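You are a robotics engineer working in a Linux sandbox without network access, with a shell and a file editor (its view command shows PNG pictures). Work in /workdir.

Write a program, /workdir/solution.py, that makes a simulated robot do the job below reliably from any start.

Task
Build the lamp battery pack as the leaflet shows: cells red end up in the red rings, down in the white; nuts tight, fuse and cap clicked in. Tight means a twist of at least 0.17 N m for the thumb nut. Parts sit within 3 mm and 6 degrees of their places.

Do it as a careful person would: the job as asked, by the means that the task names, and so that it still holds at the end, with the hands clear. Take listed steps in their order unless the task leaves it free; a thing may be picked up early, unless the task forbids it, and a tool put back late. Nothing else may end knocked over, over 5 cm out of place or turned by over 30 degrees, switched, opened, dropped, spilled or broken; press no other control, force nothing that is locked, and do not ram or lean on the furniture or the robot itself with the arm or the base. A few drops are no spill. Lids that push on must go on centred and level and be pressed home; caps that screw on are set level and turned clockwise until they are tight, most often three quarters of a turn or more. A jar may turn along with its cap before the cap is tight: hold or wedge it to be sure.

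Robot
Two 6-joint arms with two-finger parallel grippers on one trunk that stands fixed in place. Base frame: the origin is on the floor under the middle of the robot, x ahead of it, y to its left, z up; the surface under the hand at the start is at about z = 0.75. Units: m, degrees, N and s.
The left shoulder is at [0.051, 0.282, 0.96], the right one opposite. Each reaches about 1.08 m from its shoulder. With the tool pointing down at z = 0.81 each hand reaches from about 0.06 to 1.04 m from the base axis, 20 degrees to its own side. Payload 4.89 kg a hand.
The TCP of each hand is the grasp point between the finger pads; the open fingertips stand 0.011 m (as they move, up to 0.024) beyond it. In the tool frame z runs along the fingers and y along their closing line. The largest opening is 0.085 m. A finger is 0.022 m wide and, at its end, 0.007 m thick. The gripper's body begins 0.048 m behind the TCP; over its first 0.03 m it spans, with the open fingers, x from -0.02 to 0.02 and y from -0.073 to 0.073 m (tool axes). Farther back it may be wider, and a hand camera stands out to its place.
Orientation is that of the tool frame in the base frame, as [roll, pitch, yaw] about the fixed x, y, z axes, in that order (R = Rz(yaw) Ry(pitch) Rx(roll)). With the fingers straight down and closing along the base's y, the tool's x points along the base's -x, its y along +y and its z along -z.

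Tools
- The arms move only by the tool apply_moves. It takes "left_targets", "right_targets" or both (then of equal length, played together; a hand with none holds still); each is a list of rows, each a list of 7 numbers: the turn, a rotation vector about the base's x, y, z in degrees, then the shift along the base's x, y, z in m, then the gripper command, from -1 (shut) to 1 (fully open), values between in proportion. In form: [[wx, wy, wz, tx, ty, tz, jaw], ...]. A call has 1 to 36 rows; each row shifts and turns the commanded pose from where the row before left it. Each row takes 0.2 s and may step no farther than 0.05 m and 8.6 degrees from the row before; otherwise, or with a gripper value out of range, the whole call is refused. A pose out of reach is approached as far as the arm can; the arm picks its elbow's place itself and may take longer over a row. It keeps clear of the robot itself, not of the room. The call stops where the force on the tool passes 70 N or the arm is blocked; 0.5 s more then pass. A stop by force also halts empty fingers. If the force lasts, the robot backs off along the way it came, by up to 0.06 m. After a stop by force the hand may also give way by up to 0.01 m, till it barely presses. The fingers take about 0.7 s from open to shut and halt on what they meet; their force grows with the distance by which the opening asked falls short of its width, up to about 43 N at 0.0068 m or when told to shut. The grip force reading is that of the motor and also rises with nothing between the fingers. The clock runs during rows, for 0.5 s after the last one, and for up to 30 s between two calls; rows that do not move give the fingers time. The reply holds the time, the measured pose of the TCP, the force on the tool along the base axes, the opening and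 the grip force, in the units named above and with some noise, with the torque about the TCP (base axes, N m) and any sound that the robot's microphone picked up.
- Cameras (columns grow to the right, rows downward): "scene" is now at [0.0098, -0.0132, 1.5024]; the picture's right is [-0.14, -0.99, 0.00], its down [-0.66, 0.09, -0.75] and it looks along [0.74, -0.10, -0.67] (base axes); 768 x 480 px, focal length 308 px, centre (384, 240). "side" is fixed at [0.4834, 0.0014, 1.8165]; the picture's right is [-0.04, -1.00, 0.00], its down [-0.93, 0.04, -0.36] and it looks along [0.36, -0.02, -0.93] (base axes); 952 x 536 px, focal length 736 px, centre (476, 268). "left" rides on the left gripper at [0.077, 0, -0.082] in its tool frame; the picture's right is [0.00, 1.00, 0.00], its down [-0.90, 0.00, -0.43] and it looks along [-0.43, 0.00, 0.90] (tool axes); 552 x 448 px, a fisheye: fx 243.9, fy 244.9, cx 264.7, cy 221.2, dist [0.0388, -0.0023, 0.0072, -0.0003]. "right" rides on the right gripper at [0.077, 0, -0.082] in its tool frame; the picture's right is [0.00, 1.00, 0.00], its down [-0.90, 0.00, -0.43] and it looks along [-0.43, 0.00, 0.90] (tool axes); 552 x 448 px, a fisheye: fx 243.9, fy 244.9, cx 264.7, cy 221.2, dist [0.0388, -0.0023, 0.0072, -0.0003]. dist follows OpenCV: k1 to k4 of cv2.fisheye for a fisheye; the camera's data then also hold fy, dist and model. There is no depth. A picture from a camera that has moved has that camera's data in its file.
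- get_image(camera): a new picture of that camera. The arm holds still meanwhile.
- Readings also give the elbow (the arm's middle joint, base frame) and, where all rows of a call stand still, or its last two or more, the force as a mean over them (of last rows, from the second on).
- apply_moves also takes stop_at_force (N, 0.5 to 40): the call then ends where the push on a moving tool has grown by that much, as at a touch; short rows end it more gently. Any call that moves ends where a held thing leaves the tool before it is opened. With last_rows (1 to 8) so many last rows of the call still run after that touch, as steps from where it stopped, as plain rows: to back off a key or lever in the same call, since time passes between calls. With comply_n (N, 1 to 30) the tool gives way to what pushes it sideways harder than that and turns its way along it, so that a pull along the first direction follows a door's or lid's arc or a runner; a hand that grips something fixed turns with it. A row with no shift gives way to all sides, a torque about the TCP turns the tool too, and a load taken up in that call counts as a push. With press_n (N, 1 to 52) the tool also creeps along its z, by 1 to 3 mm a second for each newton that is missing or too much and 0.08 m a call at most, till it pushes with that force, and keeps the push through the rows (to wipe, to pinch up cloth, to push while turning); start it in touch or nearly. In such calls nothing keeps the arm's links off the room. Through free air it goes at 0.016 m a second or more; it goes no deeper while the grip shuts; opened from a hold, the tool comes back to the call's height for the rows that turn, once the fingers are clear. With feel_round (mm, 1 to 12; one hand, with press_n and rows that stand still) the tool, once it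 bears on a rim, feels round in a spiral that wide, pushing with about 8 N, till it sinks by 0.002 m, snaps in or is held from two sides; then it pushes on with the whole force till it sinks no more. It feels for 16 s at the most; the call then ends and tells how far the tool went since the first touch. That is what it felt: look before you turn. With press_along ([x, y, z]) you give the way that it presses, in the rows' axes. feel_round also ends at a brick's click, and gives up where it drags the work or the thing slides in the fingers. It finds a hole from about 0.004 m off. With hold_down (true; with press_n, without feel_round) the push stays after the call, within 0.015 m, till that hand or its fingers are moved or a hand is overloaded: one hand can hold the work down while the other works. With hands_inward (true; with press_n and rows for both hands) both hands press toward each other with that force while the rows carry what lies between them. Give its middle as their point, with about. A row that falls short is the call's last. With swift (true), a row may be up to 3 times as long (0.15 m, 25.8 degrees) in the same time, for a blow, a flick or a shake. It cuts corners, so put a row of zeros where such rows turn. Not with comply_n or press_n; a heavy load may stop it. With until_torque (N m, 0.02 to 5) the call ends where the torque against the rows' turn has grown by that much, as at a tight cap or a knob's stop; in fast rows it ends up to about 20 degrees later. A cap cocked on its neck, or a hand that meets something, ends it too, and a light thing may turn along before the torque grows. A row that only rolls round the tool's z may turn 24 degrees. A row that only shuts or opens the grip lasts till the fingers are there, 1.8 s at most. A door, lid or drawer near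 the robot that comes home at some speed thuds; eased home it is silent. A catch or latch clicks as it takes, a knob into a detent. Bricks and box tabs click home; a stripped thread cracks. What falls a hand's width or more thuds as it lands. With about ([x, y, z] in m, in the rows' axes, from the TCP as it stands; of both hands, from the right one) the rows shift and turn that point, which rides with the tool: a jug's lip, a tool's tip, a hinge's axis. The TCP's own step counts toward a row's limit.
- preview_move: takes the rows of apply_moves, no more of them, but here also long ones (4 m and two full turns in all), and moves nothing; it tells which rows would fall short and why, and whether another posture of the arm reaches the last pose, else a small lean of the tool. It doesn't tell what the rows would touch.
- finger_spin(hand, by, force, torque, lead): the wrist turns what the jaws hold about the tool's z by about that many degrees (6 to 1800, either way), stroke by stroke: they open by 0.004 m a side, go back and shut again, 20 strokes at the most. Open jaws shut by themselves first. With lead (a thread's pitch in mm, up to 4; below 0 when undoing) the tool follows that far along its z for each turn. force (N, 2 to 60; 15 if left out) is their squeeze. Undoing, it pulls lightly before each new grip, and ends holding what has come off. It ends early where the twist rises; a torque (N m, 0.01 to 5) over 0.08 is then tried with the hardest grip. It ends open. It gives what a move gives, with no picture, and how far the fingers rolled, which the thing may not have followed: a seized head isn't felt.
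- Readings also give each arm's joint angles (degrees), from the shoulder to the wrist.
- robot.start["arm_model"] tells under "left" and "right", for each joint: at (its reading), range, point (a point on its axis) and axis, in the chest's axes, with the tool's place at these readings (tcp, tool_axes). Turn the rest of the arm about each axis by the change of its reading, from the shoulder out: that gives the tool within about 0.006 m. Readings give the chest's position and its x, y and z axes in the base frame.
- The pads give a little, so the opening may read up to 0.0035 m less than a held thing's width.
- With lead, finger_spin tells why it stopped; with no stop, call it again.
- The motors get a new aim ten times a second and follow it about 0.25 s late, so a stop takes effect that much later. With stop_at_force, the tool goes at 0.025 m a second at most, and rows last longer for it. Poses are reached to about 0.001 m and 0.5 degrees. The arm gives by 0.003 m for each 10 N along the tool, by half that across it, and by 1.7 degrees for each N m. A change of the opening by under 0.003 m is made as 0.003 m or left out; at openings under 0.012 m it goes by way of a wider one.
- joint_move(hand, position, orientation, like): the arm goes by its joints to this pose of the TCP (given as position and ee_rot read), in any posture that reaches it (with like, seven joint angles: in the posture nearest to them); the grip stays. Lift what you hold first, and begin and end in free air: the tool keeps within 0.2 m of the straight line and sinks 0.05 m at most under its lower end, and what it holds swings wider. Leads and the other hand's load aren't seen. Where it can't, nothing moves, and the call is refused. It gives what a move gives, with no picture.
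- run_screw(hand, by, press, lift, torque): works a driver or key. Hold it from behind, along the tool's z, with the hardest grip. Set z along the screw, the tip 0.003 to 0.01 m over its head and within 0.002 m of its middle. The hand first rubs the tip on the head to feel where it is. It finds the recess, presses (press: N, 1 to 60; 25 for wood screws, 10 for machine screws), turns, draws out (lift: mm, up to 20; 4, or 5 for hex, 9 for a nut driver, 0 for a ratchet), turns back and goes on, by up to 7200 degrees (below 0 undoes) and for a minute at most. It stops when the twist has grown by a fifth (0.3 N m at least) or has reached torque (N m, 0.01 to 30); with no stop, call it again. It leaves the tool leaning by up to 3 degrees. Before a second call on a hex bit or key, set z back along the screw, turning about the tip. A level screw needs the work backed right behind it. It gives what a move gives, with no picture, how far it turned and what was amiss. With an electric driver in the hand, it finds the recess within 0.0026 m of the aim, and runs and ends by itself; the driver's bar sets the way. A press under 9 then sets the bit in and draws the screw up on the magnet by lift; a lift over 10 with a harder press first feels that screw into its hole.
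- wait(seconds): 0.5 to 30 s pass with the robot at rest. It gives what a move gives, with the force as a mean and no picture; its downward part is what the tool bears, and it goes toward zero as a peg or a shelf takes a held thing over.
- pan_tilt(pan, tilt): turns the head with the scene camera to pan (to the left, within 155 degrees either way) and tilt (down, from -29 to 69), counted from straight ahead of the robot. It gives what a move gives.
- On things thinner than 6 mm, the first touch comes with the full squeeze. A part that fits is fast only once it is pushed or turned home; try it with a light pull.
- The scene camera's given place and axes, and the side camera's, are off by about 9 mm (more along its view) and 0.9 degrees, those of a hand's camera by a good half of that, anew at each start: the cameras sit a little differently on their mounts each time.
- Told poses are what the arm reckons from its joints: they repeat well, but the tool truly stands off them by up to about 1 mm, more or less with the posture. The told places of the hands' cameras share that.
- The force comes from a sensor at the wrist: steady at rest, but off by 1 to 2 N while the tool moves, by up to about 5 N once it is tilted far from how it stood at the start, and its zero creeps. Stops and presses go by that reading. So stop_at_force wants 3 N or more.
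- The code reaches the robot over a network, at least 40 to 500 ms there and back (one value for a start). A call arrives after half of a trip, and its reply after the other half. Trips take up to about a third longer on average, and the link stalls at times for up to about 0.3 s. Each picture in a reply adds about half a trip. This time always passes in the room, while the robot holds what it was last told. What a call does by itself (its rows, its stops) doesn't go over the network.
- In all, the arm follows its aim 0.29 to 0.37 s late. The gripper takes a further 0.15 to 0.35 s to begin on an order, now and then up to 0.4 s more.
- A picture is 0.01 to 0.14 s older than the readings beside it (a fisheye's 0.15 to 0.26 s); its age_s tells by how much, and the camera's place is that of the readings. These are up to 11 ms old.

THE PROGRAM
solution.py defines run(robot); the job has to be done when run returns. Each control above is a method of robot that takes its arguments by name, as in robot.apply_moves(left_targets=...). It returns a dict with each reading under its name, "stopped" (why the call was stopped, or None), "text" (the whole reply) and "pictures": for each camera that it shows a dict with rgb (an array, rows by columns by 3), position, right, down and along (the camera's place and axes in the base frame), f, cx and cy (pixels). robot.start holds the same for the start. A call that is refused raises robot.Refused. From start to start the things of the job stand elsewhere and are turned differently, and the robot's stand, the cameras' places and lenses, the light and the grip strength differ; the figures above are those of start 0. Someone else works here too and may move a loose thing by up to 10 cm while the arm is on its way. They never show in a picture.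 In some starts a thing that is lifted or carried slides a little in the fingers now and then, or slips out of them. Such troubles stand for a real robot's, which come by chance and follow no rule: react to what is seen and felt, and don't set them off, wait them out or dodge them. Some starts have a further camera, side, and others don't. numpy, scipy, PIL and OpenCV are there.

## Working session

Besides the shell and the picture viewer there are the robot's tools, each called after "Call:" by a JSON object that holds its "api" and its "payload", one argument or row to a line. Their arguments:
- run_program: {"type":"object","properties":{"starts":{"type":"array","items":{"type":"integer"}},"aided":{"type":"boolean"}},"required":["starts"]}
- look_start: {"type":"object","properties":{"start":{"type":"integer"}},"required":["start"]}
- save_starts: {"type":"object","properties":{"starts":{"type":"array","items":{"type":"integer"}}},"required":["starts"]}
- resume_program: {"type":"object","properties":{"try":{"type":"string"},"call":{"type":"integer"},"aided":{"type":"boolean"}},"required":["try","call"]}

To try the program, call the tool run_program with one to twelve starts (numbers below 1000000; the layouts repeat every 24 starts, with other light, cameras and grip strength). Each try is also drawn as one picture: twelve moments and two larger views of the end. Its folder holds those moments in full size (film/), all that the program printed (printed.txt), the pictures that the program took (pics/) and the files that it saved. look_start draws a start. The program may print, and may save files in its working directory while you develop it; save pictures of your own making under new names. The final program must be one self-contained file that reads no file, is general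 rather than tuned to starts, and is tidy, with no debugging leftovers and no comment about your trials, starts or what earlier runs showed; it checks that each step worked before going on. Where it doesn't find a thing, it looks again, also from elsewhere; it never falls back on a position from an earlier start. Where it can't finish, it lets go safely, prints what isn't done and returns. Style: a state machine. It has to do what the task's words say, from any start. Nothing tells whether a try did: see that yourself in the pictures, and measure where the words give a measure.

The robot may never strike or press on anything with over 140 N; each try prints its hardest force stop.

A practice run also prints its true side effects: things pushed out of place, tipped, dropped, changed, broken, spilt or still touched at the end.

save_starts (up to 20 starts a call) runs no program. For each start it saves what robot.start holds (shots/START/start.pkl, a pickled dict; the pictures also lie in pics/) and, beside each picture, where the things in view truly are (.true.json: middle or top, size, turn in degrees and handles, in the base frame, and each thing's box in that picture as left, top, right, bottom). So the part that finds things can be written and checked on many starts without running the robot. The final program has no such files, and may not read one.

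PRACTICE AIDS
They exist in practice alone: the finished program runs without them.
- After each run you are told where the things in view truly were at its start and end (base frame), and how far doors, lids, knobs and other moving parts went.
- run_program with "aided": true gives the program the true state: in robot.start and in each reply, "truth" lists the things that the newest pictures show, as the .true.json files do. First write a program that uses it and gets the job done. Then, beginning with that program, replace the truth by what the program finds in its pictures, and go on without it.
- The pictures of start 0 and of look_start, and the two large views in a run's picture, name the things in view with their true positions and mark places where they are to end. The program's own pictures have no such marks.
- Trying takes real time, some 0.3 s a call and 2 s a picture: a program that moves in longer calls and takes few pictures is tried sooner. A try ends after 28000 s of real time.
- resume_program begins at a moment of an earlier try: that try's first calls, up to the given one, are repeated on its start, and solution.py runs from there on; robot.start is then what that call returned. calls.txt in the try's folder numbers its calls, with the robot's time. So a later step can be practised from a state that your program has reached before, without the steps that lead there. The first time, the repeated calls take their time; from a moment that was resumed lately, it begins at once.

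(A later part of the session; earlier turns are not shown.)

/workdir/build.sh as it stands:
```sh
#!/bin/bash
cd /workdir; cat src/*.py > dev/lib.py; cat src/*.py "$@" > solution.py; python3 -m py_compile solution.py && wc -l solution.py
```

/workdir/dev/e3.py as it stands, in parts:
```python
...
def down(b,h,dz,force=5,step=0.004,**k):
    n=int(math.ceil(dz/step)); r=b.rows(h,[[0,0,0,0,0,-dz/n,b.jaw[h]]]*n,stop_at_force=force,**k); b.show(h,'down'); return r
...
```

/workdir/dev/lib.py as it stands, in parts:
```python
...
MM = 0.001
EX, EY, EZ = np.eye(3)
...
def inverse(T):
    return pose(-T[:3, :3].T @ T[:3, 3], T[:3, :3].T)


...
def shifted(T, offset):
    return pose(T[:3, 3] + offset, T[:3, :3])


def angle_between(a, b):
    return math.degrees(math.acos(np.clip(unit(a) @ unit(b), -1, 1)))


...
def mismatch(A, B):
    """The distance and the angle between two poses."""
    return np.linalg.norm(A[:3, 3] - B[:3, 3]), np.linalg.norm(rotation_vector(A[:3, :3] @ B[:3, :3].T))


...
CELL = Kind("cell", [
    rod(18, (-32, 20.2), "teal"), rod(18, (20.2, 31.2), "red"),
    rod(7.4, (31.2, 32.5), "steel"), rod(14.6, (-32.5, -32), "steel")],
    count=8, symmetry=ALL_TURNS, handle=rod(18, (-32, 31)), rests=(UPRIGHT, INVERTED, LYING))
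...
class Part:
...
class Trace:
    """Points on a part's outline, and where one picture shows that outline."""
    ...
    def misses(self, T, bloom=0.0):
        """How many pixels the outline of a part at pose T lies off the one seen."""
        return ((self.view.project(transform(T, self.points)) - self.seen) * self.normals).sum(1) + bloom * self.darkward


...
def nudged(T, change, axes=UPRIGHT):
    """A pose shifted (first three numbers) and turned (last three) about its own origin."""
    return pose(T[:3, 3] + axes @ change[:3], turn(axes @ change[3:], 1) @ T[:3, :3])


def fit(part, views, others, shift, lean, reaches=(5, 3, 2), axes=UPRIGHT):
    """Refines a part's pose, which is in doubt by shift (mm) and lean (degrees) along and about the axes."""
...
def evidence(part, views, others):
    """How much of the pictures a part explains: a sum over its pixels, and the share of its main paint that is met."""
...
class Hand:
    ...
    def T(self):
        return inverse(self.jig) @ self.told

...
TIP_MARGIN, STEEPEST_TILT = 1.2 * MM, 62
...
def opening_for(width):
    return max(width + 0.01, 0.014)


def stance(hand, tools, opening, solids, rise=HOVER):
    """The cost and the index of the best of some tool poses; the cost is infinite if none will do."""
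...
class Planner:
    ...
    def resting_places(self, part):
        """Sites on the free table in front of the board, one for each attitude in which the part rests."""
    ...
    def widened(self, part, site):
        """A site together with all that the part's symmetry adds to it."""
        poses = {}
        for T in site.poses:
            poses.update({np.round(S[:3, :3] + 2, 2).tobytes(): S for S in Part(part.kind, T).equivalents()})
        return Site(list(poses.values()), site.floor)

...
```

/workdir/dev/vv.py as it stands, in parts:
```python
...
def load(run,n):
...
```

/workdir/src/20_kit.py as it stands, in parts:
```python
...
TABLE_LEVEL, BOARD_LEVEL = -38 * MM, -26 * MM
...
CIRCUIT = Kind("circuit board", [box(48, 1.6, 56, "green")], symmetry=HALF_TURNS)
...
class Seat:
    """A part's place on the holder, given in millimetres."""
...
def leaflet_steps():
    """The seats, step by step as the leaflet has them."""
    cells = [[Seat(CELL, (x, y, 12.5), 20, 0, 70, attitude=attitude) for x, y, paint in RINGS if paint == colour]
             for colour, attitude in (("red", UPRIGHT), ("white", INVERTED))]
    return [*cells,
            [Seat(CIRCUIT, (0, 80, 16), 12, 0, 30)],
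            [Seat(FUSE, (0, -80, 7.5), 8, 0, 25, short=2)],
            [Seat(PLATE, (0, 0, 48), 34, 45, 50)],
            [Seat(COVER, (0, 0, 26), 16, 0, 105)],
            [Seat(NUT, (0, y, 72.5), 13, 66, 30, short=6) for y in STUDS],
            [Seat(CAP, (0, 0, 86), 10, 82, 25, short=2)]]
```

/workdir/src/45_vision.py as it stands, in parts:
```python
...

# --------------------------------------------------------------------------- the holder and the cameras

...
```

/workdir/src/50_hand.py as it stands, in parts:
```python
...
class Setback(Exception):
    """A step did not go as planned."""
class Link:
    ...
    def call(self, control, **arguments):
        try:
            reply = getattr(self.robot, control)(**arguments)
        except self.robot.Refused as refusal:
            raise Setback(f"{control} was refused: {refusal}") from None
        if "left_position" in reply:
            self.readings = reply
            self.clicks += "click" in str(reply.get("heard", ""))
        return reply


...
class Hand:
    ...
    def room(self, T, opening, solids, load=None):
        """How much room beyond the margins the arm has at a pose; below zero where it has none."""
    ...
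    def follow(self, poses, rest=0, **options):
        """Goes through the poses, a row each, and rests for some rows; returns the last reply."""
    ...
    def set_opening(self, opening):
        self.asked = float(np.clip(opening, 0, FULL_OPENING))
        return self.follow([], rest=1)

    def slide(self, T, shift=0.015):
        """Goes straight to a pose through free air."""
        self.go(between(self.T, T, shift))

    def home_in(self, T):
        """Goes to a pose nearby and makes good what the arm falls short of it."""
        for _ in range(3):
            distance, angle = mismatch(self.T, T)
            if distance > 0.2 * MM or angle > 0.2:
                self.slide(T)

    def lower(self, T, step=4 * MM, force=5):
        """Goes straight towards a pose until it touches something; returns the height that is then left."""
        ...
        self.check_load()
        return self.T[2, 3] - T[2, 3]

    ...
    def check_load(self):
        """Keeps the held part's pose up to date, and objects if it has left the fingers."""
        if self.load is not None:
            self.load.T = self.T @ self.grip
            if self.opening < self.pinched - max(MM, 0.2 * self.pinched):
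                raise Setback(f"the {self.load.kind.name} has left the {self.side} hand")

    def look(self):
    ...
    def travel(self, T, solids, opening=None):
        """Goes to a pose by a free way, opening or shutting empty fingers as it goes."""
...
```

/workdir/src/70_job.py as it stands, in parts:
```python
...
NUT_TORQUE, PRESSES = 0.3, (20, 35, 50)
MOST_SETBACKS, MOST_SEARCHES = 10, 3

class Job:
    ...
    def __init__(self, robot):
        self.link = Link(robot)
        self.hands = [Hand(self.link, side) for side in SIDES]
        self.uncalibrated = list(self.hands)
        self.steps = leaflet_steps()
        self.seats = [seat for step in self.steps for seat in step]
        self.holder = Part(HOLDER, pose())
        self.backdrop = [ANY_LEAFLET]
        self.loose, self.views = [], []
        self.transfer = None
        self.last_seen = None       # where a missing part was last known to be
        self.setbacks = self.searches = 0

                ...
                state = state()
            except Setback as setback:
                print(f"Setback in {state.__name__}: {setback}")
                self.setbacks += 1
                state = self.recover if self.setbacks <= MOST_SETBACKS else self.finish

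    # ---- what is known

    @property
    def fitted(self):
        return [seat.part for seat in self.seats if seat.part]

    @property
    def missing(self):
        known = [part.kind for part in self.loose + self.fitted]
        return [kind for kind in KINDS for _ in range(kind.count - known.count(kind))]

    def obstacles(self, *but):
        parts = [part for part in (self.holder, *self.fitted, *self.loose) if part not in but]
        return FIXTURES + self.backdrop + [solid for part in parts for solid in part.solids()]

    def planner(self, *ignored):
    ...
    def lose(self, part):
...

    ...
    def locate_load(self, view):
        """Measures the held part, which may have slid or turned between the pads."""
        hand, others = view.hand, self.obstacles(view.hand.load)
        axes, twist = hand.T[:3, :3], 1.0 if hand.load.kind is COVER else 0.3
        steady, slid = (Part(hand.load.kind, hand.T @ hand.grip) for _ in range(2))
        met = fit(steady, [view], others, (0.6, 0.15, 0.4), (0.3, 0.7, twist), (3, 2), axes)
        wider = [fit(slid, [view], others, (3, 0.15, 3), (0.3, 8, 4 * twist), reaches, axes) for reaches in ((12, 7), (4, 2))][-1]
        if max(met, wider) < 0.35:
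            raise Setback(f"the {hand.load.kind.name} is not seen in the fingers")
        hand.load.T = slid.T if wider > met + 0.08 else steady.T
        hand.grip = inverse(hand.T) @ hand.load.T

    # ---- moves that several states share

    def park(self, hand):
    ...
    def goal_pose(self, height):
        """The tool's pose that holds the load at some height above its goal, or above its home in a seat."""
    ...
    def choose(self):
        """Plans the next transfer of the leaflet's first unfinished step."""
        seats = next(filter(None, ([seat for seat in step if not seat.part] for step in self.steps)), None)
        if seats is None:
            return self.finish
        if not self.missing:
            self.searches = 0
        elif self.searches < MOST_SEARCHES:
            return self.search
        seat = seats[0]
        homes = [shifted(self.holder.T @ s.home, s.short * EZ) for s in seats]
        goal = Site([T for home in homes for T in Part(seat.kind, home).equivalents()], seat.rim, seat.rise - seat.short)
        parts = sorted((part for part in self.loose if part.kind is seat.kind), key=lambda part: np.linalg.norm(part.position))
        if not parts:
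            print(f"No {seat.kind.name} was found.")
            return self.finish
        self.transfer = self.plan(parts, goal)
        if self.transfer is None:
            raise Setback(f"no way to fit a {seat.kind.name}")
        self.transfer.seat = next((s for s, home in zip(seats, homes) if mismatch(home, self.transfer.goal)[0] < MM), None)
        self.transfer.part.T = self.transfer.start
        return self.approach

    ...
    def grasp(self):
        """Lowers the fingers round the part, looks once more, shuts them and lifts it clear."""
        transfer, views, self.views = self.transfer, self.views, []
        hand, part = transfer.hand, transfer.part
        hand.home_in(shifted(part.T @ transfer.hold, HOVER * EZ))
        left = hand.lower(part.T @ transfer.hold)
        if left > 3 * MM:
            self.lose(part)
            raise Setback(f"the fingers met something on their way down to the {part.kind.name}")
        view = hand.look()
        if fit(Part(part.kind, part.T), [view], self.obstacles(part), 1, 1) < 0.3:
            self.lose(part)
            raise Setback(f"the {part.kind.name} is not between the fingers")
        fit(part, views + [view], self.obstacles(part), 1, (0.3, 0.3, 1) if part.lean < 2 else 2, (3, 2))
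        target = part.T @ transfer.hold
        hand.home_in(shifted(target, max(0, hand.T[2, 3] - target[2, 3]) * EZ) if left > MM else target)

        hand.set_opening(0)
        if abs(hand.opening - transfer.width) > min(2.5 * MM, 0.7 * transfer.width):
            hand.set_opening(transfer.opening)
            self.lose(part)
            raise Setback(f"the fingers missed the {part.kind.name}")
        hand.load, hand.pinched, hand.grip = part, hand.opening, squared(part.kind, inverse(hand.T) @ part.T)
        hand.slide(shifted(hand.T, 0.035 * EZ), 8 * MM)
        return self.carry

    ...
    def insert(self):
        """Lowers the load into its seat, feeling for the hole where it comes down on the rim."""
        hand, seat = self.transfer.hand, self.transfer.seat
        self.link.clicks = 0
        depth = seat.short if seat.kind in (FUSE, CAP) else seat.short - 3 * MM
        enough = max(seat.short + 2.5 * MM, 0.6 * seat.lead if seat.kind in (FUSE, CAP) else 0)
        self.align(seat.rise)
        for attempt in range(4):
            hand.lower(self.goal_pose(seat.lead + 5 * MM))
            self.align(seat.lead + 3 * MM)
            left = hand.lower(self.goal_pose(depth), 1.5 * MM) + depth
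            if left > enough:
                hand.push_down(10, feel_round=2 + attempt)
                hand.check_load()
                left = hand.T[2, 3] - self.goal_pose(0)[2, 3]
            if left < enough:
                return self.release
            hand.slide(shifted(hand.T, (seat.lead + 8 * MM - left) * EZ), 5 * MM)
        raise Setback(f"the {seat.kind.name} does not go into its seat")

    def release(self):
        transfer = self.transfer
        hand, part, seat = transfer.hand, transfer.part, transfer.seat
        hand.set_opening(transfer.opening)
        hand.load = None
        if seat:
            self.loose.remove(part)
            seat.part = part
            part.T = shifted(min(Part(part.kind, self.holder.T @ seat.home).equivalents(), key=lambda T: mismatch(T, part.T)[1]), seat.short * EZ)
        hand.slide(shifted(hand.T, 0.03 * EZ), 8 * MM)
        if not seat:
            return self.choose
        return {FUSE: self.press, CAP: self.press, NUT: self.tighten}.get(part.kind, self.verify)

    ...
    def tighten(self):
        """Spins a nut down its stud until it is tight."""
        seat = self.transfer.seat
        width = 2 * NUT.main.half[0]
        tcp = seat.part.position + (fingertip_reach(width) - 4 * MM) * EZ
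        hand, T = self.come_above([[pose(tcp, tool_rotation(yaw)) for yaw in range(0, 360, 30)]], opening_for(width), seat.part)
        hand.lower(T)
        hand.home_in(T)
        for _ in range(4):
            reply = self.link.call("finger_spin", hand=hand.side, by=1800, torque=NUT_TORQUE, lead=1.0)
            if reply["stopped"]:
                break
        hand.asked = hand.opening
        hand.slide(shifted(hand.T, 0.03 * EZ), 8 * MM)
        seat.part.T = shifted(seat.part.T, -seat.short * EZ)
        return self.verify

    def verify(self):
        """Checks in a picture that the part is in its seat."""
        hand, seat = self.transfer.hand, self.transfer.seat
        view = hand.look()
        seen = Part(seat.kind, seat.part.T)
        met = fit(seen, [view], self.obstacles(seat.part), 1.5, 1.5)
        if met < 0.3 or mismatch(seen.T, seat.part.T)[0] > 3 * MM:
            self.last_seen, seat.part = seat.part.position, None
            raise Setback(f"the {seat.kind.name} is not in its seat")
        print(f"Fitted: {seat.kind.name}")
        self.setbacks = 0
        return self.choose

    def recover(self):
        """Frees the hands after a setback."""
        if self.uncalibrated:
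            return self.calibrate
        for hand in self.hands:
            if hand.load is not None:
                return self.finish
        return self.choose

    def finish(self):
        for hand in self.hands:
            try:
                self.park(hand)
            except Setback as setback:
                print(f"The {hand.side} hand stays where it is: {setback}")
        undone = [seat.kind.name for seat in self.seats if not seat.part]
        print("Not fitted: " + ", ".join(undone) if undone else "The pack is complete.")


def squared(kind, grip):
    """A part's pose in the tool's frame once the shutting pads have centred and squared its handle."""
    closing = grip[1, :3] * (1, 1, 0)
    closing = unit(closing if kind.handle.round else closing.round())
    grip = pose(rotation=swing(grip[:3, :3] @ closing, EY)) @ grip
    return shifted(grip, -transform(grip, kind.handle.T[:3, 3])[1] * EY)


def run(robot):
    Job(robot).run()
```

```bash
cd /workdir && cat runs/011_start0/out.txt | cut -c1-330; tail -52 runs/011_start2/out.txt | cut -c1-60 | tail -48
```

```text
go t 2.9 err [ 0.8 -0.9  0.2] [ 0.1  0.1 -0. ]
time_s: 2.9
left_position: [0.8208, -0.0009, 0.9802]
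left_ee_rot: [-180.0, -0.1, 180.0]
left_wrist_force: [-0.1, 0.4, 0.5]
left_torque: [-0.06, -0.01, -0.01]
left_gripper_width: 0.0853
left_grasp_force: 0.1
left_joint angles: [20.1, 60.8, 0.0, 21.1, 81.9, 89.9, 20.1]
left_elbow: [0.406, 0.2859, 1.1672]
right_position: [0.5824, -0.2272, 1.0803]
right_ee_rot: [180.0, 0.0, -180.0]
right_wrist_force: [0.0, 0.0, 0.0]
right_torque: [0.0, 0.01, 0.01]
right_gripper_width: 0.0853
right_grasp_force: 0.0
right_joint angles: [6.3, 7.2, 0.0, 91.6, 98.7, 90.0, 6.4]
right_elbow: [0.1119, -0.4071, 1.3819]
left joints allow a turn about the tool's z of: [190.0, -150.0]
chest position: [0.0001, 0.0001, 0.9599]
chest axes: [[1.0, -0.0001, 0.0], [0.0001, 1.0, 0.0], [0.0, 0.0, 1.0]]
head pan, tilt: [-7.8, 41.7] ['stopped', 'text', 'time_s', 'left_position', 'left_ee_rot', 'left_wrist_force', 'left_torque', 'left_gripper_width', 'left_grasp_force', 'left_joint angles', 'left_elbow', 'right_position', 'right_ee_rot', 'right_wrist_force', 'right_torque', 'right_gripper_width', 'right_grasp_force', 'right_joint
rest t 4.0 err [ 1.  -0.6  0.3] [0. 0. 0.]
rest t 5.2 err [ 1.  -0.6  0.3] [0. 0. 0.]
rest t 6.3 err [ 1.  -0.6  0.3] [0. 0. 0.]
ax3 0.3 t 7.4 err [ 0.7 -0.6  0.3] [0. 0. 0.]
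ax3 0.3 t 8.5 err [ 0.4 -0.6  0.3] [0. 0. 0.]
ax3 0.3 t 9.6 err [ 0.1 -0.6  0.3] [0. 0. 0.]
ax3 0.3 t 10.7 err [ 0.5 -0.9  0.5] [0.  0.1 0. ]
ax3 -0.3 t 11.8 err [ 0.8 -1.   0.5] [0. 0. 0.]
ax3 -0.3 t 13.0 err [ 0.1 -0.7  0.2] [0. 0. 0.]
ax3 -0.3 t 14.1 err [ 0.4 -0.6  0.1] [0.  0.1 0. ]
ax3 -0.3 t 15.2 err [ 0.7 -0.6  0.1] [0. 0. 0.]
ax3 1 t 16.3 err [-0.3 -0.7  0.1] [0. 0. 0.]
ax3 1 t 17.4 err [0.6 0.3 0.3] [0.  0.1 0. ]
ax3 -1 t 18.5 err [ 0.6 -0.9  0.5] [0. 0. 0.]
ax3 -1 t 19.6 err [ 0.5 -0.9  0.4] [0. 0. 0.]
ax3 3 t 20.8 err [ 0.2 -0.5  0.4] [0.  0.1 0. ]
ax3 -3 t 21.9 err [0.3 0.1 0.2] [0. 0. 0.]
ax4 0.3 t 23.0 err [ 0.3 -0.1  0. ] [0. 0. 0.]
ax4 0.3 t 24.1 err [ 0.3 -0.4  0. ] [0. 0. 0.]
ax4 0.3 t 25.2 err [ 0.3 -0.7  0. ] [0. 0. 0.]
ax4 0.3 t 26.3 err [0.3 0.  0.1] [0. 0. 0.]
ax4 -0.3 t 27.4 err [0.3 0.2 0. ] [0. 0. 0.]
ax4 -0.3 t 28.5 err [ 0.3 -0.7  0. ] [0. 0. 0.]
ax4 -0.3 t 29.6 err [ 0.4 -0.4  0.1] [0. 0. 0.]
ax4 -0.3 t 30.8 err [ 0.4 -0.1  0.1] [0. 0. 0.]
ax4 1 t 31.9 err [ 0.4 -1.1  0.1] [0. 0. 0.]
ax4 1 t 33.0 err [ 0.4 -0.2  0.2] [0. 0. 0.]
ax4 -1 t 34.1 err [ 0.3 -0.2  0.2] [0. 0. 0.]
ax4 -1 t 35.2 err [ 0.1 -0.2  0. ] [0. 0. 0.]
ax4 3 t 36.3 err [ 0.6 -0.3  0. ] [0.  0.1 0. ]
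ax4 -3 t 37.4 err [ 0.1 -0.3  0.2] [0. 0. 0.]
down t 39.1 err [ 0.  -0.2  0.2] [0. 0. 0.]
down t 40.9 err [ 0.7 -0.5  0.5] [0. 0. 0.]
down t 42.6 err [ 0.4 -0.4  0.6] [0. 0. 0.]
up t 44.1 err [ 0.1 -0.3  0.3] [0. 0. 0.]
down t 45.8 err [ 0.  -0.3  0.2] [0. 0. 0.]
down t 47.5 err [ 0.6 -0.6  0.4] [0. 0. 0.]
down t 49.2 err [ 0.4 -0.7  0.6] [0. 0. 0.]
up t 50.7 err [ 0.  -0.6  0.6] [0. 0. 0.]
down t 52.4 err [ 0.2 -0.8  0.8] [0. 0. 0.]
down t 54.1 err [ 0.  -0.9  0.7] [0. 0. 0.]
down t 55.9 err [ 0.7 -0.9  0.7] [0. 0. 0.]
up t 57.4 err [ 0.5 -0.1  0.3] [0. 0. 0.]
down rest t 59.7 err [ 0.3 -0.4  0.2] [0. 0. 0.]
down rest t 62.0 err [ 0.3 -0.3  0.4] [0. 0. 0.]
down rest t 64.3 err [ 0.3 -0.5  0.3] [0. 0. 0.]
up t 65.8 err [ 0.  -0.4  0.9] [0. 0. 0.]
down rest t 68.1 err [ 0.8 -0.5  0.2] [0. 0. 0.]
down rest t 70.5 err [ 0.4 -0.4  0.9] [0. 0. 0.]
down rest t 72.8 err [ 0.1 -0.4  0.6] [0. 0. 0.]
up t 74.3 err [ 0.1 -0.6  0. ] [0. 0. 0.]
ax3 0.3 t 7.4 err [-0.3  0.2 -0.1] [0. 0. 0.]
ax3 0.3 t 8.5 err [-0.6  0.2 -0.1] [0. 0. 0.]
ax3 0.3 t 9.7 err [-0.   0.4  0.1] [0. 0. 0.]
ax3 0.3 t 10.8 err [-0.3  0.3  0.2] [0. 0. 0.]
ax3 -0.3 t 11.9 err [-0.   0.3  0.2] [0. 0. 0.]
ax3 -0.3 t 13.0 err [0.3 0.4 0.1] [0. 0. 0.]
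ax3 -0.3 t 14.1 err [-0.3  0.2 -0. ] [0. 0. 0.]
ax3 -0.3 t 15.3 err [-0.   0.2  0.1] [0. 0. 0.]
ax3 1 t 16.4 err [-0.2  0.4 -0. ] [0. 0. 0.]
ax3 1 t 17.5 err [-0.   0.4 -0.2] [0. 0. 0.]
ax3 -1 t 18.6 err [0.1 0.3 0.1] [0. 0. 0.]
ax3 -1 t 19.8 err [-0.3  0.3 -0. ] [0. 0. 0.]
ax3 3 t 20.9 err [-0.3  0.6  0.1] [0. 0. 0.]
ax3 -3 t 22.0 err [-0.  -0.  -0.1] [0. 0. 0.]
ax4 0.3 t 23.1 err [-0.  -0.2 -0.2] [0. 0. 0.]
ax4 0.3 t 24.2 err [-0.3  0.6 -0.2] [0. 0. 0.]
ax4 0.3 t 25.4 err [-0.3  0.2 -0. ] [0. 0. 0.]
ax4 0.3 t 26.5 err [-0.3 -0.1 -0.1] [0. 0. 0.]
ax4 -0.3 t 27.6 err [-0.3  0.2 -0.1] [0. 0. 0.]
ax4 -0.3 t 28.8 err [-0.2  0.5 -0.1] [0. 0. 0.]
ax4 -0.3 t 29.9 err [-0.2 -0.1  0.1] [0. 0. 0.]
ax4 -0.3 t 31.0 err [-0.2  0.3 -0. ] [0. 0. 0.]
ax4 1 t 32.1 err [-0.2  0.1 -0.1] [0. 0. 0.]
ax4 1 t 33.2 err [-0.4  0.4 -0. ] [0. 0. 0.]
ax4 -1 t 34.4 err [-0.3  0.1 -0. ] [0. 0. 0.]
ax4 -1 t 35.5 err [-0.  -0.   0.2] [0. 0. 0.]
ax4 3 t 36.6 err [-0.4  0.3  0.1] [0. 0. 0.]
ax4 -3 t 37.7 err [-0.   0.1  0.4] [0. 0. 0.]
down t 39.4 err [-0.3 -0.1 -0.3] [0. 0. 0.]
down t 41.1 err [-0.2 -0.1 -0.6] [0. 0. 0.]
down t 42.9 err [-0.2 -0.1  0.2] [0. 0. 0.]
up t 44.4 err [-0.3 -0.1  0.3] [0. 0. 0.]
down t 46.1 err [ 0.2 -0.2 -0.3] [0. 0. 0.]
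down t 47.8 err [ 0.3 -0.1 -0. ] [0. 0. 0.]
down t 49.5 err [ 0.1 -0.  -0.3] [0. 0. 0.]
up t 51.0 err [ 0.1 -0.2 -0.1] [0. 0. 0.]
down t 52.7 err [-0.1 -0.1 -0. ] [0. 0. 0.]
down t 54.5 err [-0.1 -0.2 -0.5] [0. 0. 0.]
down t 56.2 err [-0.1 -0.3 -0.1] [0. 0. 0.]
up t 57.7 err [-0.2  0.3  0.1] [0. 0. 0.]
down rest t 60.0 err [-0.   0.3 -0. ] [0. 0. 0.]
down rest t 62.4 err [-0.2  0.3 -0.2] [0. 0. 0.]
down rest t 64.7 err [ 0.1 -0.  -0. ] [0. 0. 0.]
up t 66.2 err [-0.2 -0.1 -0.1] [0. 0. 0.]
down rest t 68.5 err [-0.2 -0.   0.3] [0. 0. 0.]
down rest t 70.9 err [-0.2 -0.1 -0.2] [0. 0. 0.]
down rest t 73.2 err [-0.2 -0.  -0. ] [0. 0. 0.]
up t 74.7 err [-0.2  0.5  0.3] [0. 0. 0.]
```

```bash
cd /workdir && ./build.sh && cd dev && cat > t_slide.py <<'E'
from vv import *
import glob,re
rng=np.random.default_rng(0)
def count(p,v,o):
    t=Trace(p,v,o,2); return int((np.abs(t.misses(p.T))<0.8).sum()),t.expected
for run in sys.argv[1:]:
  for f in sorted(glob.glob(f'../runs/{run}/v*.pkl'))[50:]:
    n=int(f[-8:-4]); v=load(run,n); h=v.hand
    if h.load is None or (h.load.kind is CELL and rng.random()<0.7): continue
    o=v.others(h.load); axes=h.T[:3,:3]; T0=h.T@h.grip; out=[]
    for k in range(4):
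        ch=np.zeros(6) if k==0 else np.r_[rng.normal()*2*MM,0,rng.normal()*3*MM,0,rng.normal()*4,0]
        G=nudged(h.T,ch,axes)@h.grip
        a,b=Part(h.load.kind,G),Part(h.load.kind,G)
        fit(a,[v],o,(0.6,0.15,0.4),(0.3,0.7,0.3),(3,2),axes)
        for r in ((12,7),(4,2)): fit(b,[v],o,(3,0.15,3),(0.3,8,1.2),r,axes)
        e=lambda p:'%.1f/%.0f'%(mismatch(p.T,T0)[0]*1e3,angle_between(p.axis,T0[:3,2]))
        out.append(f"{count(a,v,o)[0]:3d}>{count(b,v,o)[0]:3d} e {e(a)} {e(b)}")
    print(n,h.load.kind.name[:4],v.state[:5],count(Part(h.load.kind,T0),v,o)[1],' | '.join(out))
E
export OMP_NUM_THREADS=1 OPENBLAS_NUM_THREADS=1; python3 t_slide.py 010_start0 010_start2
```

```text
1667 solution.py
200 cell inser 83  54> 54 e 0.8/0 1.2/0 |  18> 54 e 4.4/4 1.1/0 |  14> 55 e 4.8/1 1.2/0 |  18> 55 e 7.1/1 1.3/0
205 cell inser 45  15> 17 e 0.2/0 0.9/0 |  21> 18 e 1.3/1 0.6/0 |   9> 17 e 3.2/0 0.3/0 |  14> 17 e 3.5/1 1.9/0
234 cell inser 53  32> 31 e 0.3/1 0.9/2 |  19> 31 e 2.2/2 0.8/2 |  18> 29 e 3.1/1 0.8/1 |  30> 31 e 0.3/1 0.7/1
258 cell inser 85  58> 58 e 0.7/0 1.0/1 |  42> 58 e 5.0/4 0.9/1 |  12> 58 e 6.0/3 1.0/1 |  18> 57 e 3.4/5 1.1/1
287 cell inser 87  77> 79 e 0.7/1 0.9/1 |  67> 79 e 4.1/0 0.9/1 |  57> 79 e 4.7/1 0.9/1 |  20> 79 e 3.3/2 0.9/1
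314 circ carry 41  24> 24 e 0.3/0 3.6/10 |  26> 27 e 5.0/7 4.2/4 |  24> 22 e 2.1/1 3.9/10 |  25> 28 e 6.4/2 5.8/1
316 circ inser 45  40> 50 e 0.4/0 4.2/1 |  38> 44 e 2.3/3 2.8/5 |  49> 53 e 7.3/7 6.2/0 |  42> 48 e 1.4/4 4.3/2
168 cell carry 69  60> 70 e 0.4/1 1.1/1 |  30> 70 e 1.0/2 1.1/1 |  24> 70 e 3.5/4 1.1/1 |  45> 70 e 2.1/5 1.1/1
170 cell inser 73  67> 68 e 0.2/0 0.3/1 |  42> 68 e 4.6/7 0.3/1 |  61> 68 e 1.7/0 0.3/1 |  64> 68 e 0.1/0 0.3/1
199 cell inser 80  48> 52 e 0.6/0 1.7/1 |  39> 53 e 1.0/1 1.7/1 |  46> 52 e 3.7/2 1.9/1 |  31> 52 e 7.0/1 2.1/1
204 cell inser 54  24> 31 e 0.1/0 2.2/1 |  22> 30 e 0.4/0 1.9/1 |  16> 30 e 5.4/5 1.9/1 |  20> 31 e 2.9/6 2.1/1
226 cell carry 81  58> 68 e 0.5/1 2.4/1 |  30> 68 e 1.4/3 2.5/1 |  18> 67 e 2.4/5 2.4/1 |  23> 67 e 1.4/2 2.4/1
258 cell inser 83  57> 52 e 0.3/1 0.4/1 |  13> 51 e 2.9/7 0.4/1 |  16> 52 e 8.2/4 0.5/1 |  56> 52 e 0.8/1 0.4/1
285 cell carry 83  66> 70 e 0.4/1 1.8/1 |  31> 69 e 5.3/1 1.6/1 |  68> 69 e 3.3/1 2.0/1 |  57> 70 e 2.0/1 1.7/1
292 cell inser 38  24> 27 e 0.7/0 3.6/2 |  24> 26 e 2.8/4 4.3/2 |  24> 27 e 4.7/2 5.3/2 |  13> 28 e 3.1/7 3.3/1
314 circ carry 40  31> 31 e 0.6/0 2.7/7 |  23> 31 e 4.6/6 3.5/7 |  28> 30 e 7.0/4 4.6/11 |  29> 30 e 3.1/2 4.8/8
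316 circ inser 40  30> 42 e 0.1/0 1.5/2 |  26> 41 e 3.7/6 2.1/3 |  29> 39 e 6.1/1 7.3/1 |  29> 45 e 3.1/2 4.9/1
321 circ inser 40  27> 40 e 0.1/0 3.5/7 |  30> 39 e 1.4/2 4.9/6 |  28> 33 e 4.3/1 2.7/12 |  29> 37 e 7.9/5 7.8/3
345 fuse carry 60  50> 50 e 0.1/0 0.5/3 |  49> 50 e 0.9/1 0.1/3 |  43> 50 e 4.8/2 0.5/2 |  47> 50 e 1.9/2 0.8/3
347 fuse inser 60  26> 22 e 0.5/0 3.5/17 |   2> 31 e 4.1/3 4.2/22 |  26> 28 e 1.9/1 3.9/21 |  26> 27 e 0.9/6 3.8/22
```

```bash
cd /workdir && python3 - <<'E'
import re
def sub(path,a,b,n=1):
    s=open(path).read(); assert s.count(a)>=1,(path,a); open(path,'w').write(s.replace(a,b) if n==0 else s.replace(a,b,n))
sub('src/20_kit.py','[Seat(CIRCUIT, (0, 80, 16), 12, 0, 30)]','[Seat(CIRCUIT, (0, 80, 8), 20, 0, 38, short=4)]')
sub('src/45_vision.py','''# --------------------------------------------------------------------------- the holder and the cameras''','''def support(part, view, others):
    """How many points of a part's outline one picture bears out."""
    return (np.abs(Trace(part, view, others, 2).misses(part.T)) < 0.8).sum()


# --------------------------------------------------------------------------- the holder and the cameras''')
sub('src/50_hand.py','''        """Goes to a pose nearby and makes good what the arm falls short of it."""
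        for _ in range(3):
            distance, angle = mismatch(self.T, T)
            if distance > 0.2 * MM or angle > 0.2:
                self.slide(T)
''','''        """Goes to a pose nearby, unless the step is finer than the arm resolves."""
        distance, angle = mismatch(self.T, T)
        if distance > 0.6 * MM or angle > 0.4:
            self.slide(T)

    def rise(self, height):
        self.slide(shifted(self.T, height * EZ), 8 * MM)
''')
sub('src/50_hand.py','''            if self.opening < self.pinched - max(MM, 0.2 * self.pinched):
                raise Setback(f"the {self.load.kind.name} has left the {self.side} hand")
''','''            if self.emptied:
                raise Setback(f"the {self.load.kind.name} has left the {self.side} hand")
''')
sub('src/50_hand.py','''    @property
    def shoulder(self):''','''    @property
    def emptied(self):
        return self.opening < self.pinched - max(MM, 0.2 * self.pinched)

    @property
    def shoulder(self):''')
sub('src/50_hand.py','''str(reply.get("heard", ""))''','''"".join(line for line in reply["text"].splitlines() if line.startswith("heard"))''')
J='src/70_job.py'
sub(J,'''        met = fit(steady, [view], others, (0.6, 0.15, 0.4), (0.3, 0.7, twist), (3, 2), axes)
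        wider = [fit(slid, [view], others, (3, 0.15, 3), (0.3, 8, 4 * twist), reaches, axes) for reaches in ((12, 7), (4, 2))][-1]
        if max(met, wider) < 0.35:
            raise Setback(f"the {hand.load.kind.name} is not seen in the fingers")
        hand.load.T = slid.T if wider > met + 0.08 else steady.T
''','''        fit(steady, [view], others, (0.6, 0.15, 0.4), (0.3, 0.7, twist), (3, 2), axes)
        if hand.load.kind is not CIRCUIT:   # seen edge on, the board shows nothing of a slide
            for reaches in ((12, 7), (4, 2)):
                fit(slid, [view], others, (3, 0.15, 3), (0.3, 8, 4 * twist), reaches, axes)
        hand.load.T = slid.T if support(slid, view, others) > 1.3 * support(steady, view, others) + 3 else steady.T
        if evidence(hand.load, [view], others)[1] < 0.2:
            raise Setback(f"the {hand.load.kind.name} is not seen in the fingers")
''')
sub(J,'hand.slide(shifted(hand.T, 0.035 * EZ), 8 * MM)','hand.rise(0.035)',0)
sub(J,'hand.slide(shifted(hand.T, 0.03 * EZ), 8 * MM)','hand.rise(0.03)',0)
sub(J,'hand.slide(shifted(hand.T, (seat.lead + 8 * MM - left) * EZ), 5 * MM)','hand.rise(seat.lead + 8 * MM - left)')
s=open(J).read()
i=s.index('    def recover(self):'); j=s.index('def squared(')
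s=s[:i]+'''    def recover(self):
        """Takes stock after a setback: a part that has fallen is looked for, one that is still held is put down."""
        if self.uncalibrated:
            return self.calibrate
        for hand in self.hands:
            if hand.load is not None:
                hand.follow([], rest=3)
                if not hand.emptied:
                    return self.stow
                self.lose(hand.load)
                hand.load = None
            elif hand.room(hand.T, hand.opening, self.obstacles()) < 5 * MM or hand.T[2, 3] < 0.06:
                hand.rise(0.04)
        return self.choose

    def stow(self):
        """Carries a load that can't be fitted as it is held to a resting place, or back to where it was taken."""
        transfer = self.transfer
        hand, part, planner = transfer.hand, transfer.part, self.planner()
        hand.rise(0.04)
        transfer.goal, transfer.seat = transfer.start, None
        for rest in planner.resting_places(part):
            poses = [T for T in planner.widened(part, rest).poses if angle_between((T @ inverse(hand.grip))[:3, 2], -EZ) < STEEPEST_TILT]
            k = stance(hand, [shifted(T, 2 * MM * EZ) @ inverse(hand.grip) for T in poses], transfer.opening, self.obstacles(part))[1]
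            if k is not None:
                transfer.goal = poses[k]
                break
        hand.travel(self.goal_pose(0.03), self.obstacles(part))
        return self.set_down

    def finish(self):
        """Lets go of what is still held, takes the hands clear and reports."""
        for hand in self.hands:
            try:
                if hand.load is not None:
                    hand.load = None
                    hand.lower(shifted(hand.T, (TABLE_LEVEL - hand.T[2, 3]) * EZ))
                    hand.set_opening(opening_for(hand.pinched))
                    hand.rise(0.05)
                self.park(hand)
            except Setback as setback:
                print(f"The {hand.side} hand stays where it is: {setback}")
        undone = [seat.kind.name for seat in self.seats if not seat.part]
        print("Not fitted: " + ", ".join(undone) if undone else "The pack is complete.")


'''+s[j:]
open(J,'w').write(s)
sub(J,'''        hand.lower(T)
        hand.home_in(T)
''','''        hand.lower(T)
''')
sub(J,'''        if seats is None:
            return self.finish
''','''        self.rounds += 1
        if seats is None or self.rounds > MOST_ROUNDS:
            return self.finish
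''')
sub(J,'MOST_SETBACKS, MOST_SEARCHES = 10, 3','MOST_SETBACKS, MOST_ROUNDS, MOST_SEARCHES = 10, 24, 3   # for each part')
sub(J,'self.setbacks = self.searches = 0','self.setbacks = self.rounds = self.searches = 0')
sub(J,'''        self.setbacks = 0
        return self.choose''','''        self.setbacks = self.rounds = 0
        return self.choose''')
E
echo /workdir/runs/010_start2/s0328.pkl > dev/resume.txt; python3 - <<'E'
import pickle,numpy as np
S=pickle.load(open('/workdir/runs/010_start2/s0328.pkl','rb')); S['seats'][8][2,3]=0.008; pickle.dump(S,open('/workdir/runs/010_start2/s0328.pkl','wb'))
E
./build.sh dev/tail.py
```

```text
1777 solution.py
```

Call:
{"api": "resume_program", "payload": {
  "try": "010_start2",
  "call": 328,
  "aided": true
}}

```text
start 2: the program ran to its end; ended at 4040 s after 1228 calls; force stops 0; side effects: none; picture: runs/012_start2/film.png
truly, at the start (base frame, m): battery cell middle [0.955, 0.063, 0.794], turned 77.0 degrees; battery cell middle [0.915, 0.275, 0.798], turned -90.0 degrees; battery cell middle [1.002, 0.303, 0.794], turned -126.0 degrees; battery cell middle [0.915, 0.375, 0.798], turned -90.0 degrees; battery cell middle [0.892, 0.199, 0.794], turned -114.0 degrees; battery cell middle [0.855, 0.275, 0.798], turned -90.0 degrees; battery cell middle [0.806, 0.446, 0.794], turned 90.0 degrees; battery cell middle [0.855, 0.325, 0.798], turned -90.0 degrees; circuit board middle [0.75, 0.241, 0.794], turned -90.0 degrees; contact plate middle [0.75, -0.18, 0.779], turned -90.0 degrees; pack cover middle [0.971, -0.273, 0.81], turned 163.0 degrees; plug fuse middle [0.697, 0.045, 0.765], turned -23.0 degrees; thumb nut middle [0.752, -0.347, 0.768], turned 94.0 degrees; thumb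 nut middle [0.825, -0.211, 0.768], turned -24.0 degrees; socket cap middle [0.75, 0.4, 0.777], turned -90.0 degrees
truly, at the end (base frame, m): battery cell middle [0.819, 0.023, 0.805], turned 77.0 degrees; battery cell middle [0.861, 0.047, 0.804], turned -167.0 degrees; battery cell middle [0.819, 0.072, 0.803], turned -125.0 degrees; battery cell middle [0.861, -0.001, 0.806], turned 179.0 degrees; battery cell middle [0.862, 0.071, 0.803], turned -148.0 degrees; battery cell middle [0.819, 0.047, 0.804], turned -166.0 degrees; battery cell middle [0.861, 0.023, 0.805], turned 91.0 degrees; battery cell middle [0.819, -0.001, 0.806], turned -166.0 degrees; circuit board middle [0.841, 0.115, 0.797], turned -91.0 degrees; contact plate middle [0.84, 0.037, 0.845], turned -91.0 degrees; pack cover middle [0.84, 0.036, 0.826], turned -91.0 degrees; plug fuse middle [0.84, -0.046, 0.799], turned -91.0 degrees; thumb nut middle [0.596, 0.001, 0.756], turned 119.0 degrees; thumb nut middle [0.841, 0.097, 0.862], turned 22.0 degrees; socket cap middle [0.75, 0.4, 0.777], turned -90.0 degrees
truly, parts that move: garage door second panel turns from -150 (shut) to 150 (open) degrees: -0 at the start, -0 to -0 on the way, -0 at the end
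Setback in verify: the fuse is not in its seat
Setback in verify: the fuse is not in its seat
Setback in verify: the fuse is not in its seat
Setback in verify: the fuse is not in its seat
Setback in verify: the fuse is not in its seat
Setback in verify: the fuse is not in its seat
Fitted: fuse
Setback in carry: the contact plate is not seen in the fingers
Setback in insert: the contact plate is not seen in the fingers
Setback in insert: the contact plate is not seen in the fingers
Setback in insert: the contact plate is not seen in the fingers
Setback in insert: the contact plate is not seen in the fingers
Setback in insert: the contact plate is not seen in the fingers
Setback in insert: the contact plate is not seen in the fingers
Setback in insert: the contact plate is not seen in the fingers
Fitted: contact plate
Fitted: cover
Setback in approach: things are not where they were round the thumb nut
Setback in insert: the thumb nut does not go into its seat
Setback in insert: the thumb nut is not seen in the fingers
Setback in verify: the thumb nut is not in its seat
Setback in grasp: the fingers met something on their way down to the thumb nut
Setback in grasp: the thumb nut has left the left hand
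Setback in verify: the thumb nut is not in its seat
Setback in insert: the thumb nut can't be fitted as it now lies in the fingers
Setback in insert: the thumb nut does not go into its seat
Setback in insert: the thumb nut can't be fitted as it now lies in the fingers
Not fitted: thumb nut, thumb nut, socket cap
```

```bash
cd /workdir; head -75 runs/012_start2/dev.log | cut -c1-260
```

```text
== choose at call 328 t0
   PLAN fuse right [-147.     6.2  -23. ] -> [  0.8 -80.1   8.8] seat cost 4.9 tilts [60, 30] camera -90 hold [ -0.  -19.9  19.5]
== approach at call 328 t0
  329 t660 l rows36  [-444.3  458.1  292. ] F [ 0.3  0.3 -0.2] w14.1 
  330 t669 r rows36  [-164.6   14.4  143.8] F [ 0.4 -2.3  6.1] w28.8 
  331 t671 r rows7  [-164.4   14.1   51.6] F [ 0.9 -1.5  6.4] w28.8 
  332 look
  333 t676 r rows18  [-164.7   14.5   41.9] F [ 1.5 -1.3  6.3] w28.8 
  334 look
      fit fuse met 0.81 [-147.1    6.8  -24.1] moved [-0.1  0.6 -1.1] [-0.  0.  1.] err [-0.5  0.2 -1.1] truetilt 90 yaw -24.0
      fit fuse met 0.84 [-147.1    6.8  -23.9] moved [-0.1  0.6 -0.9] [-0.5  0.9  0.9] err [-0.4  0.2 -1. ] truetilt 90 yaw -24.0
      fit fuse met 0.81 [-147.2    6.8  -23.8] moved [-0.2  0.   0.1] [-0.7  0.6 -0.1] err [-0.6  0.1 -0.8] truetilt 90 yaw -24.0
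== grasp at call 334 t676
  335 t677 r rows2  [-164.9   14.3   40.8] F [ 0.7 -2.1  6.2] w28.8 
  336 t680 r rows12 {'stop_at_force': 5} [-165.    14.6   -3.6] F [ 1.  -0.8  5.7] w28.8 
  337 look
      fit fuse met 0.83 [-146.7    6.8  -25.3] moved [ 0.4  0.  -1.3] [ 0.2  0.  -0.7] err [-0.1  0.1 -2.3] truetilt 90 yaw -24.0
      fit fuse met 0.82 [-147.1    6.8  -24.1] moved [-0.   0.1 -0.1] [-0.   0.  -0.4] err [-0.5  0.2 -1.1] truetilt 90 yaw -24.0
  338 t682 r rows2  [-165.    14.7   -3.6] F [ 1.  -1.4  6.1] w28.8 
  339 t683 r rows1  [-165.    14.7   -3.6] F [ 1.4 -1.6  6.6] w18.9 
  340 t685 r rows6  [-164.3   14.6   31.1] F [ 0.  -0.3  6.4] w18.9 
== carry at call 340 t685
  341 look
      fit fuse met 0.87 [-146.4    6.6   10.7] moved [0.1 0.  0.1] [-0.  -0.1  0.1] err [ 0.2 -0.1 -1.3] truetilt 90 yaw -95.0
      fit fuse met 0.82 [-146.6    6.6   11.1] moved [-0.   0.1  0.5] [-0.2  0.1  0.2] err [ 0.1 -0.  -0.9] truetilt 90 yaw -95.0
      fit fuse met 0.85 [-146.7    6.7   11.4] moved [-0.2  0.1  0.3] [-0.4 -0.5  0.1] err [-0.1  0.1 -0.5] truetilt 90 yaw -95.0
  342 t694 r rows36  [   0.2 -101.    51.8] F [-1.3  0.6  0.8] w18.9 
== insert at call 342 t694
  343 look
      fit fuse met 0.39 [  0.3 -80.8  31.8] moved [ 0.  -0.2 -0.4] [-0. -0. -0.] err [ 0.3  1.2 -0.2] truetilt 0 yaw -91.0
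      fit fuse met 0.39 [  0.3 -82.4  32.3] moved [ 0.1 -1.8  0.1] [-10.6  -0.1   0.2] err [ 0.3 -1.2  0.4] truetilt 0 yaw -91.0
      fit fuse met 0.48 [  0.6 -85.8  33.4] moved [ 0.3 -3.3  1.1] [-11.2  -0.6   1. ] err [ 0.7 -5.3  1.7] truetilt 0 yaw -91.0
      fit holder met 0.71 [ 0.9  0.4 -0.5] moved [-0.1  0.5  0.2] [0.  0.  0.3] err [-0.1  0.4 -0. ] truetilt 0 yaw -90.0
  344 t695 r rows2  [  1.5 -99.5  51.8] F [-1.6 -0.3  1. ] w18.9 
  345 t697 r rows3 {'stop_at_force': 5} [  1.3 -99.6  40.4] F [-1.4 -1.   1. ] w18.9 
  346 look
      fit fuse met 0.39 [  1.2 -79.3  20.3] moved [-0.   0.2 -0.1] [-0.  0. -0.] err [ 0.2  1.7 -0.7] truetilt 0 yaw -90.0
      fit fuse met 0.42 [  1.1 -82.4  20.8] moved [-0.1 -2.9  0.3] [-17.3  -0.   -0. ] err [ 0.1 -2.6 -0.1] truetilt 0 yaw -90.0
      fit fuse met 0.49 [  1.1 -82.6  20.6] moved [-0.  -0.2 -0.2] [-5.5 -0.4  0.6] err [ 0.2 -3.2 -0.1] truetilt 0 yaw -90.0
      fit holder met 0.71 [ 0.8  0.3 -0.4] moved [-0.1 -0.1  0.1] [-0.  -0.  -0.2] err [-0.2  0.3  0.1] truetilt 0 yaw -90.0
  347 t698 r rows2  [   0.3 -100.7   38.3] F [-1.9 -0.6  1.1] w18.9 
  348 t700 r rows7 {'stop_at_force': 5} [  1.2 -99.3  33.7] F [-2.5 -0.4  0.5] w18.9 ["stopped in row 7 (right hand): the force on the tool changed by as much as was asked; the commanded pose now lies on the row's line, as far along as t"]
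  349 t714 r rows6 {'press_n': 10, 'feel_round': 2} [  0.8 -99.2  26.9] F [-2.5 -0.5  0.5] w18.9 ['the right tool went since the first touch: [-0.0005, 0.0002, -0.0064]', 'heard: snap', 'stopped in row 6 (right hand): it sank and bears again, or is held from t
== release at call 349 t714
  350 t716 r rows1  [  0.8 -99.2  26.9] F [-2.  -0.7  0. ] w28.8 
  351 t717 r rows5  [  0.4 -99.4  56.6] F [-2.5 -0.3 -0.6] w28.8 
== press at call 351 t717
  352 t720 r rows12  [  1.6 -85.4  59.1] F [-0.4 -1.   0.8] w0.0 
  353 t722 r rows2  [  0.6 -85.5  52.9] F [-1.4 -0.3  1.1] w0.0 
  354 t724 r rows9 {'stop_at_force': 5} [  0.7 -85.6  40. ] F [-1.1 -0.7  2.4] w0.0 ["stopped in row 9 (right hand): the force on the tool changed by as much as was asked; the commanded pose now lies on the row's line, as far along as t"]
  355 t726 r rows6 {'press_n': 20} [  0.4 -85.4  38.7] F [-4.3 -2.7 20.1] w0.0 
  356 t728 r rows6 {'press_n': 35} [  0.5 -85.4  38.5] F [-7.9 -4.5 34.1] w0.0 
  357 t730 r rows6 {'press_n': 50} [  0.6 -85.2  38.3] F [-13.   -5.9  49.9] w0.0 
  358 t732 r rows6  [  0.9 -85.5  45.8] F [-0.3  0.3  0.8] w0.0 
== verify at call 358 t732
  359 look
      fit fuse met 0.00 [  0.9 -79.7   7.1] moved [0. 0. 0.] [ 0. -0. -0.] err [-0.1  0.3 -0.9] truetilt 2 yaw -91.0
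!! SETBACK the fuse is not in its seat
== recover at call 359 t732
  360 t734 r rows7  [  0.5 -85.6  86.5] F [-0.9 -0.7 -0.2] w0.0 
== choose at call 360 t734
== search at call 360 t734
  361 t737 r rows10  [-11.5 -92.  129.7] F [0.2 0.5 2. ] w0.0 
  362 t740 r rows13  [  1.  -79.2 163.7] F [-0.9  0.   2.2] w85.1 
  363 look
  364 t744 r rows14  [ -15.9 -129.6  157. ] F [-1.   0.2  2. ] w85.1 
  365 look
  366 t748 r rows14  [-17.3 -88.6 163.1] F [-1.1 -0.8  1.3] w85.1 
  367 look
  368 t752 r rows14  [-49.6 -62.9 156.8] F [-0.4 -0.4  3.5] w85.1 
  369 look
  370 t755 r rows14  [  0.7 -79.6 163.5] F [-0.8 -0.6  2. ] w85.1 
  371 look
   missing []
== choose at call 371 t755
```

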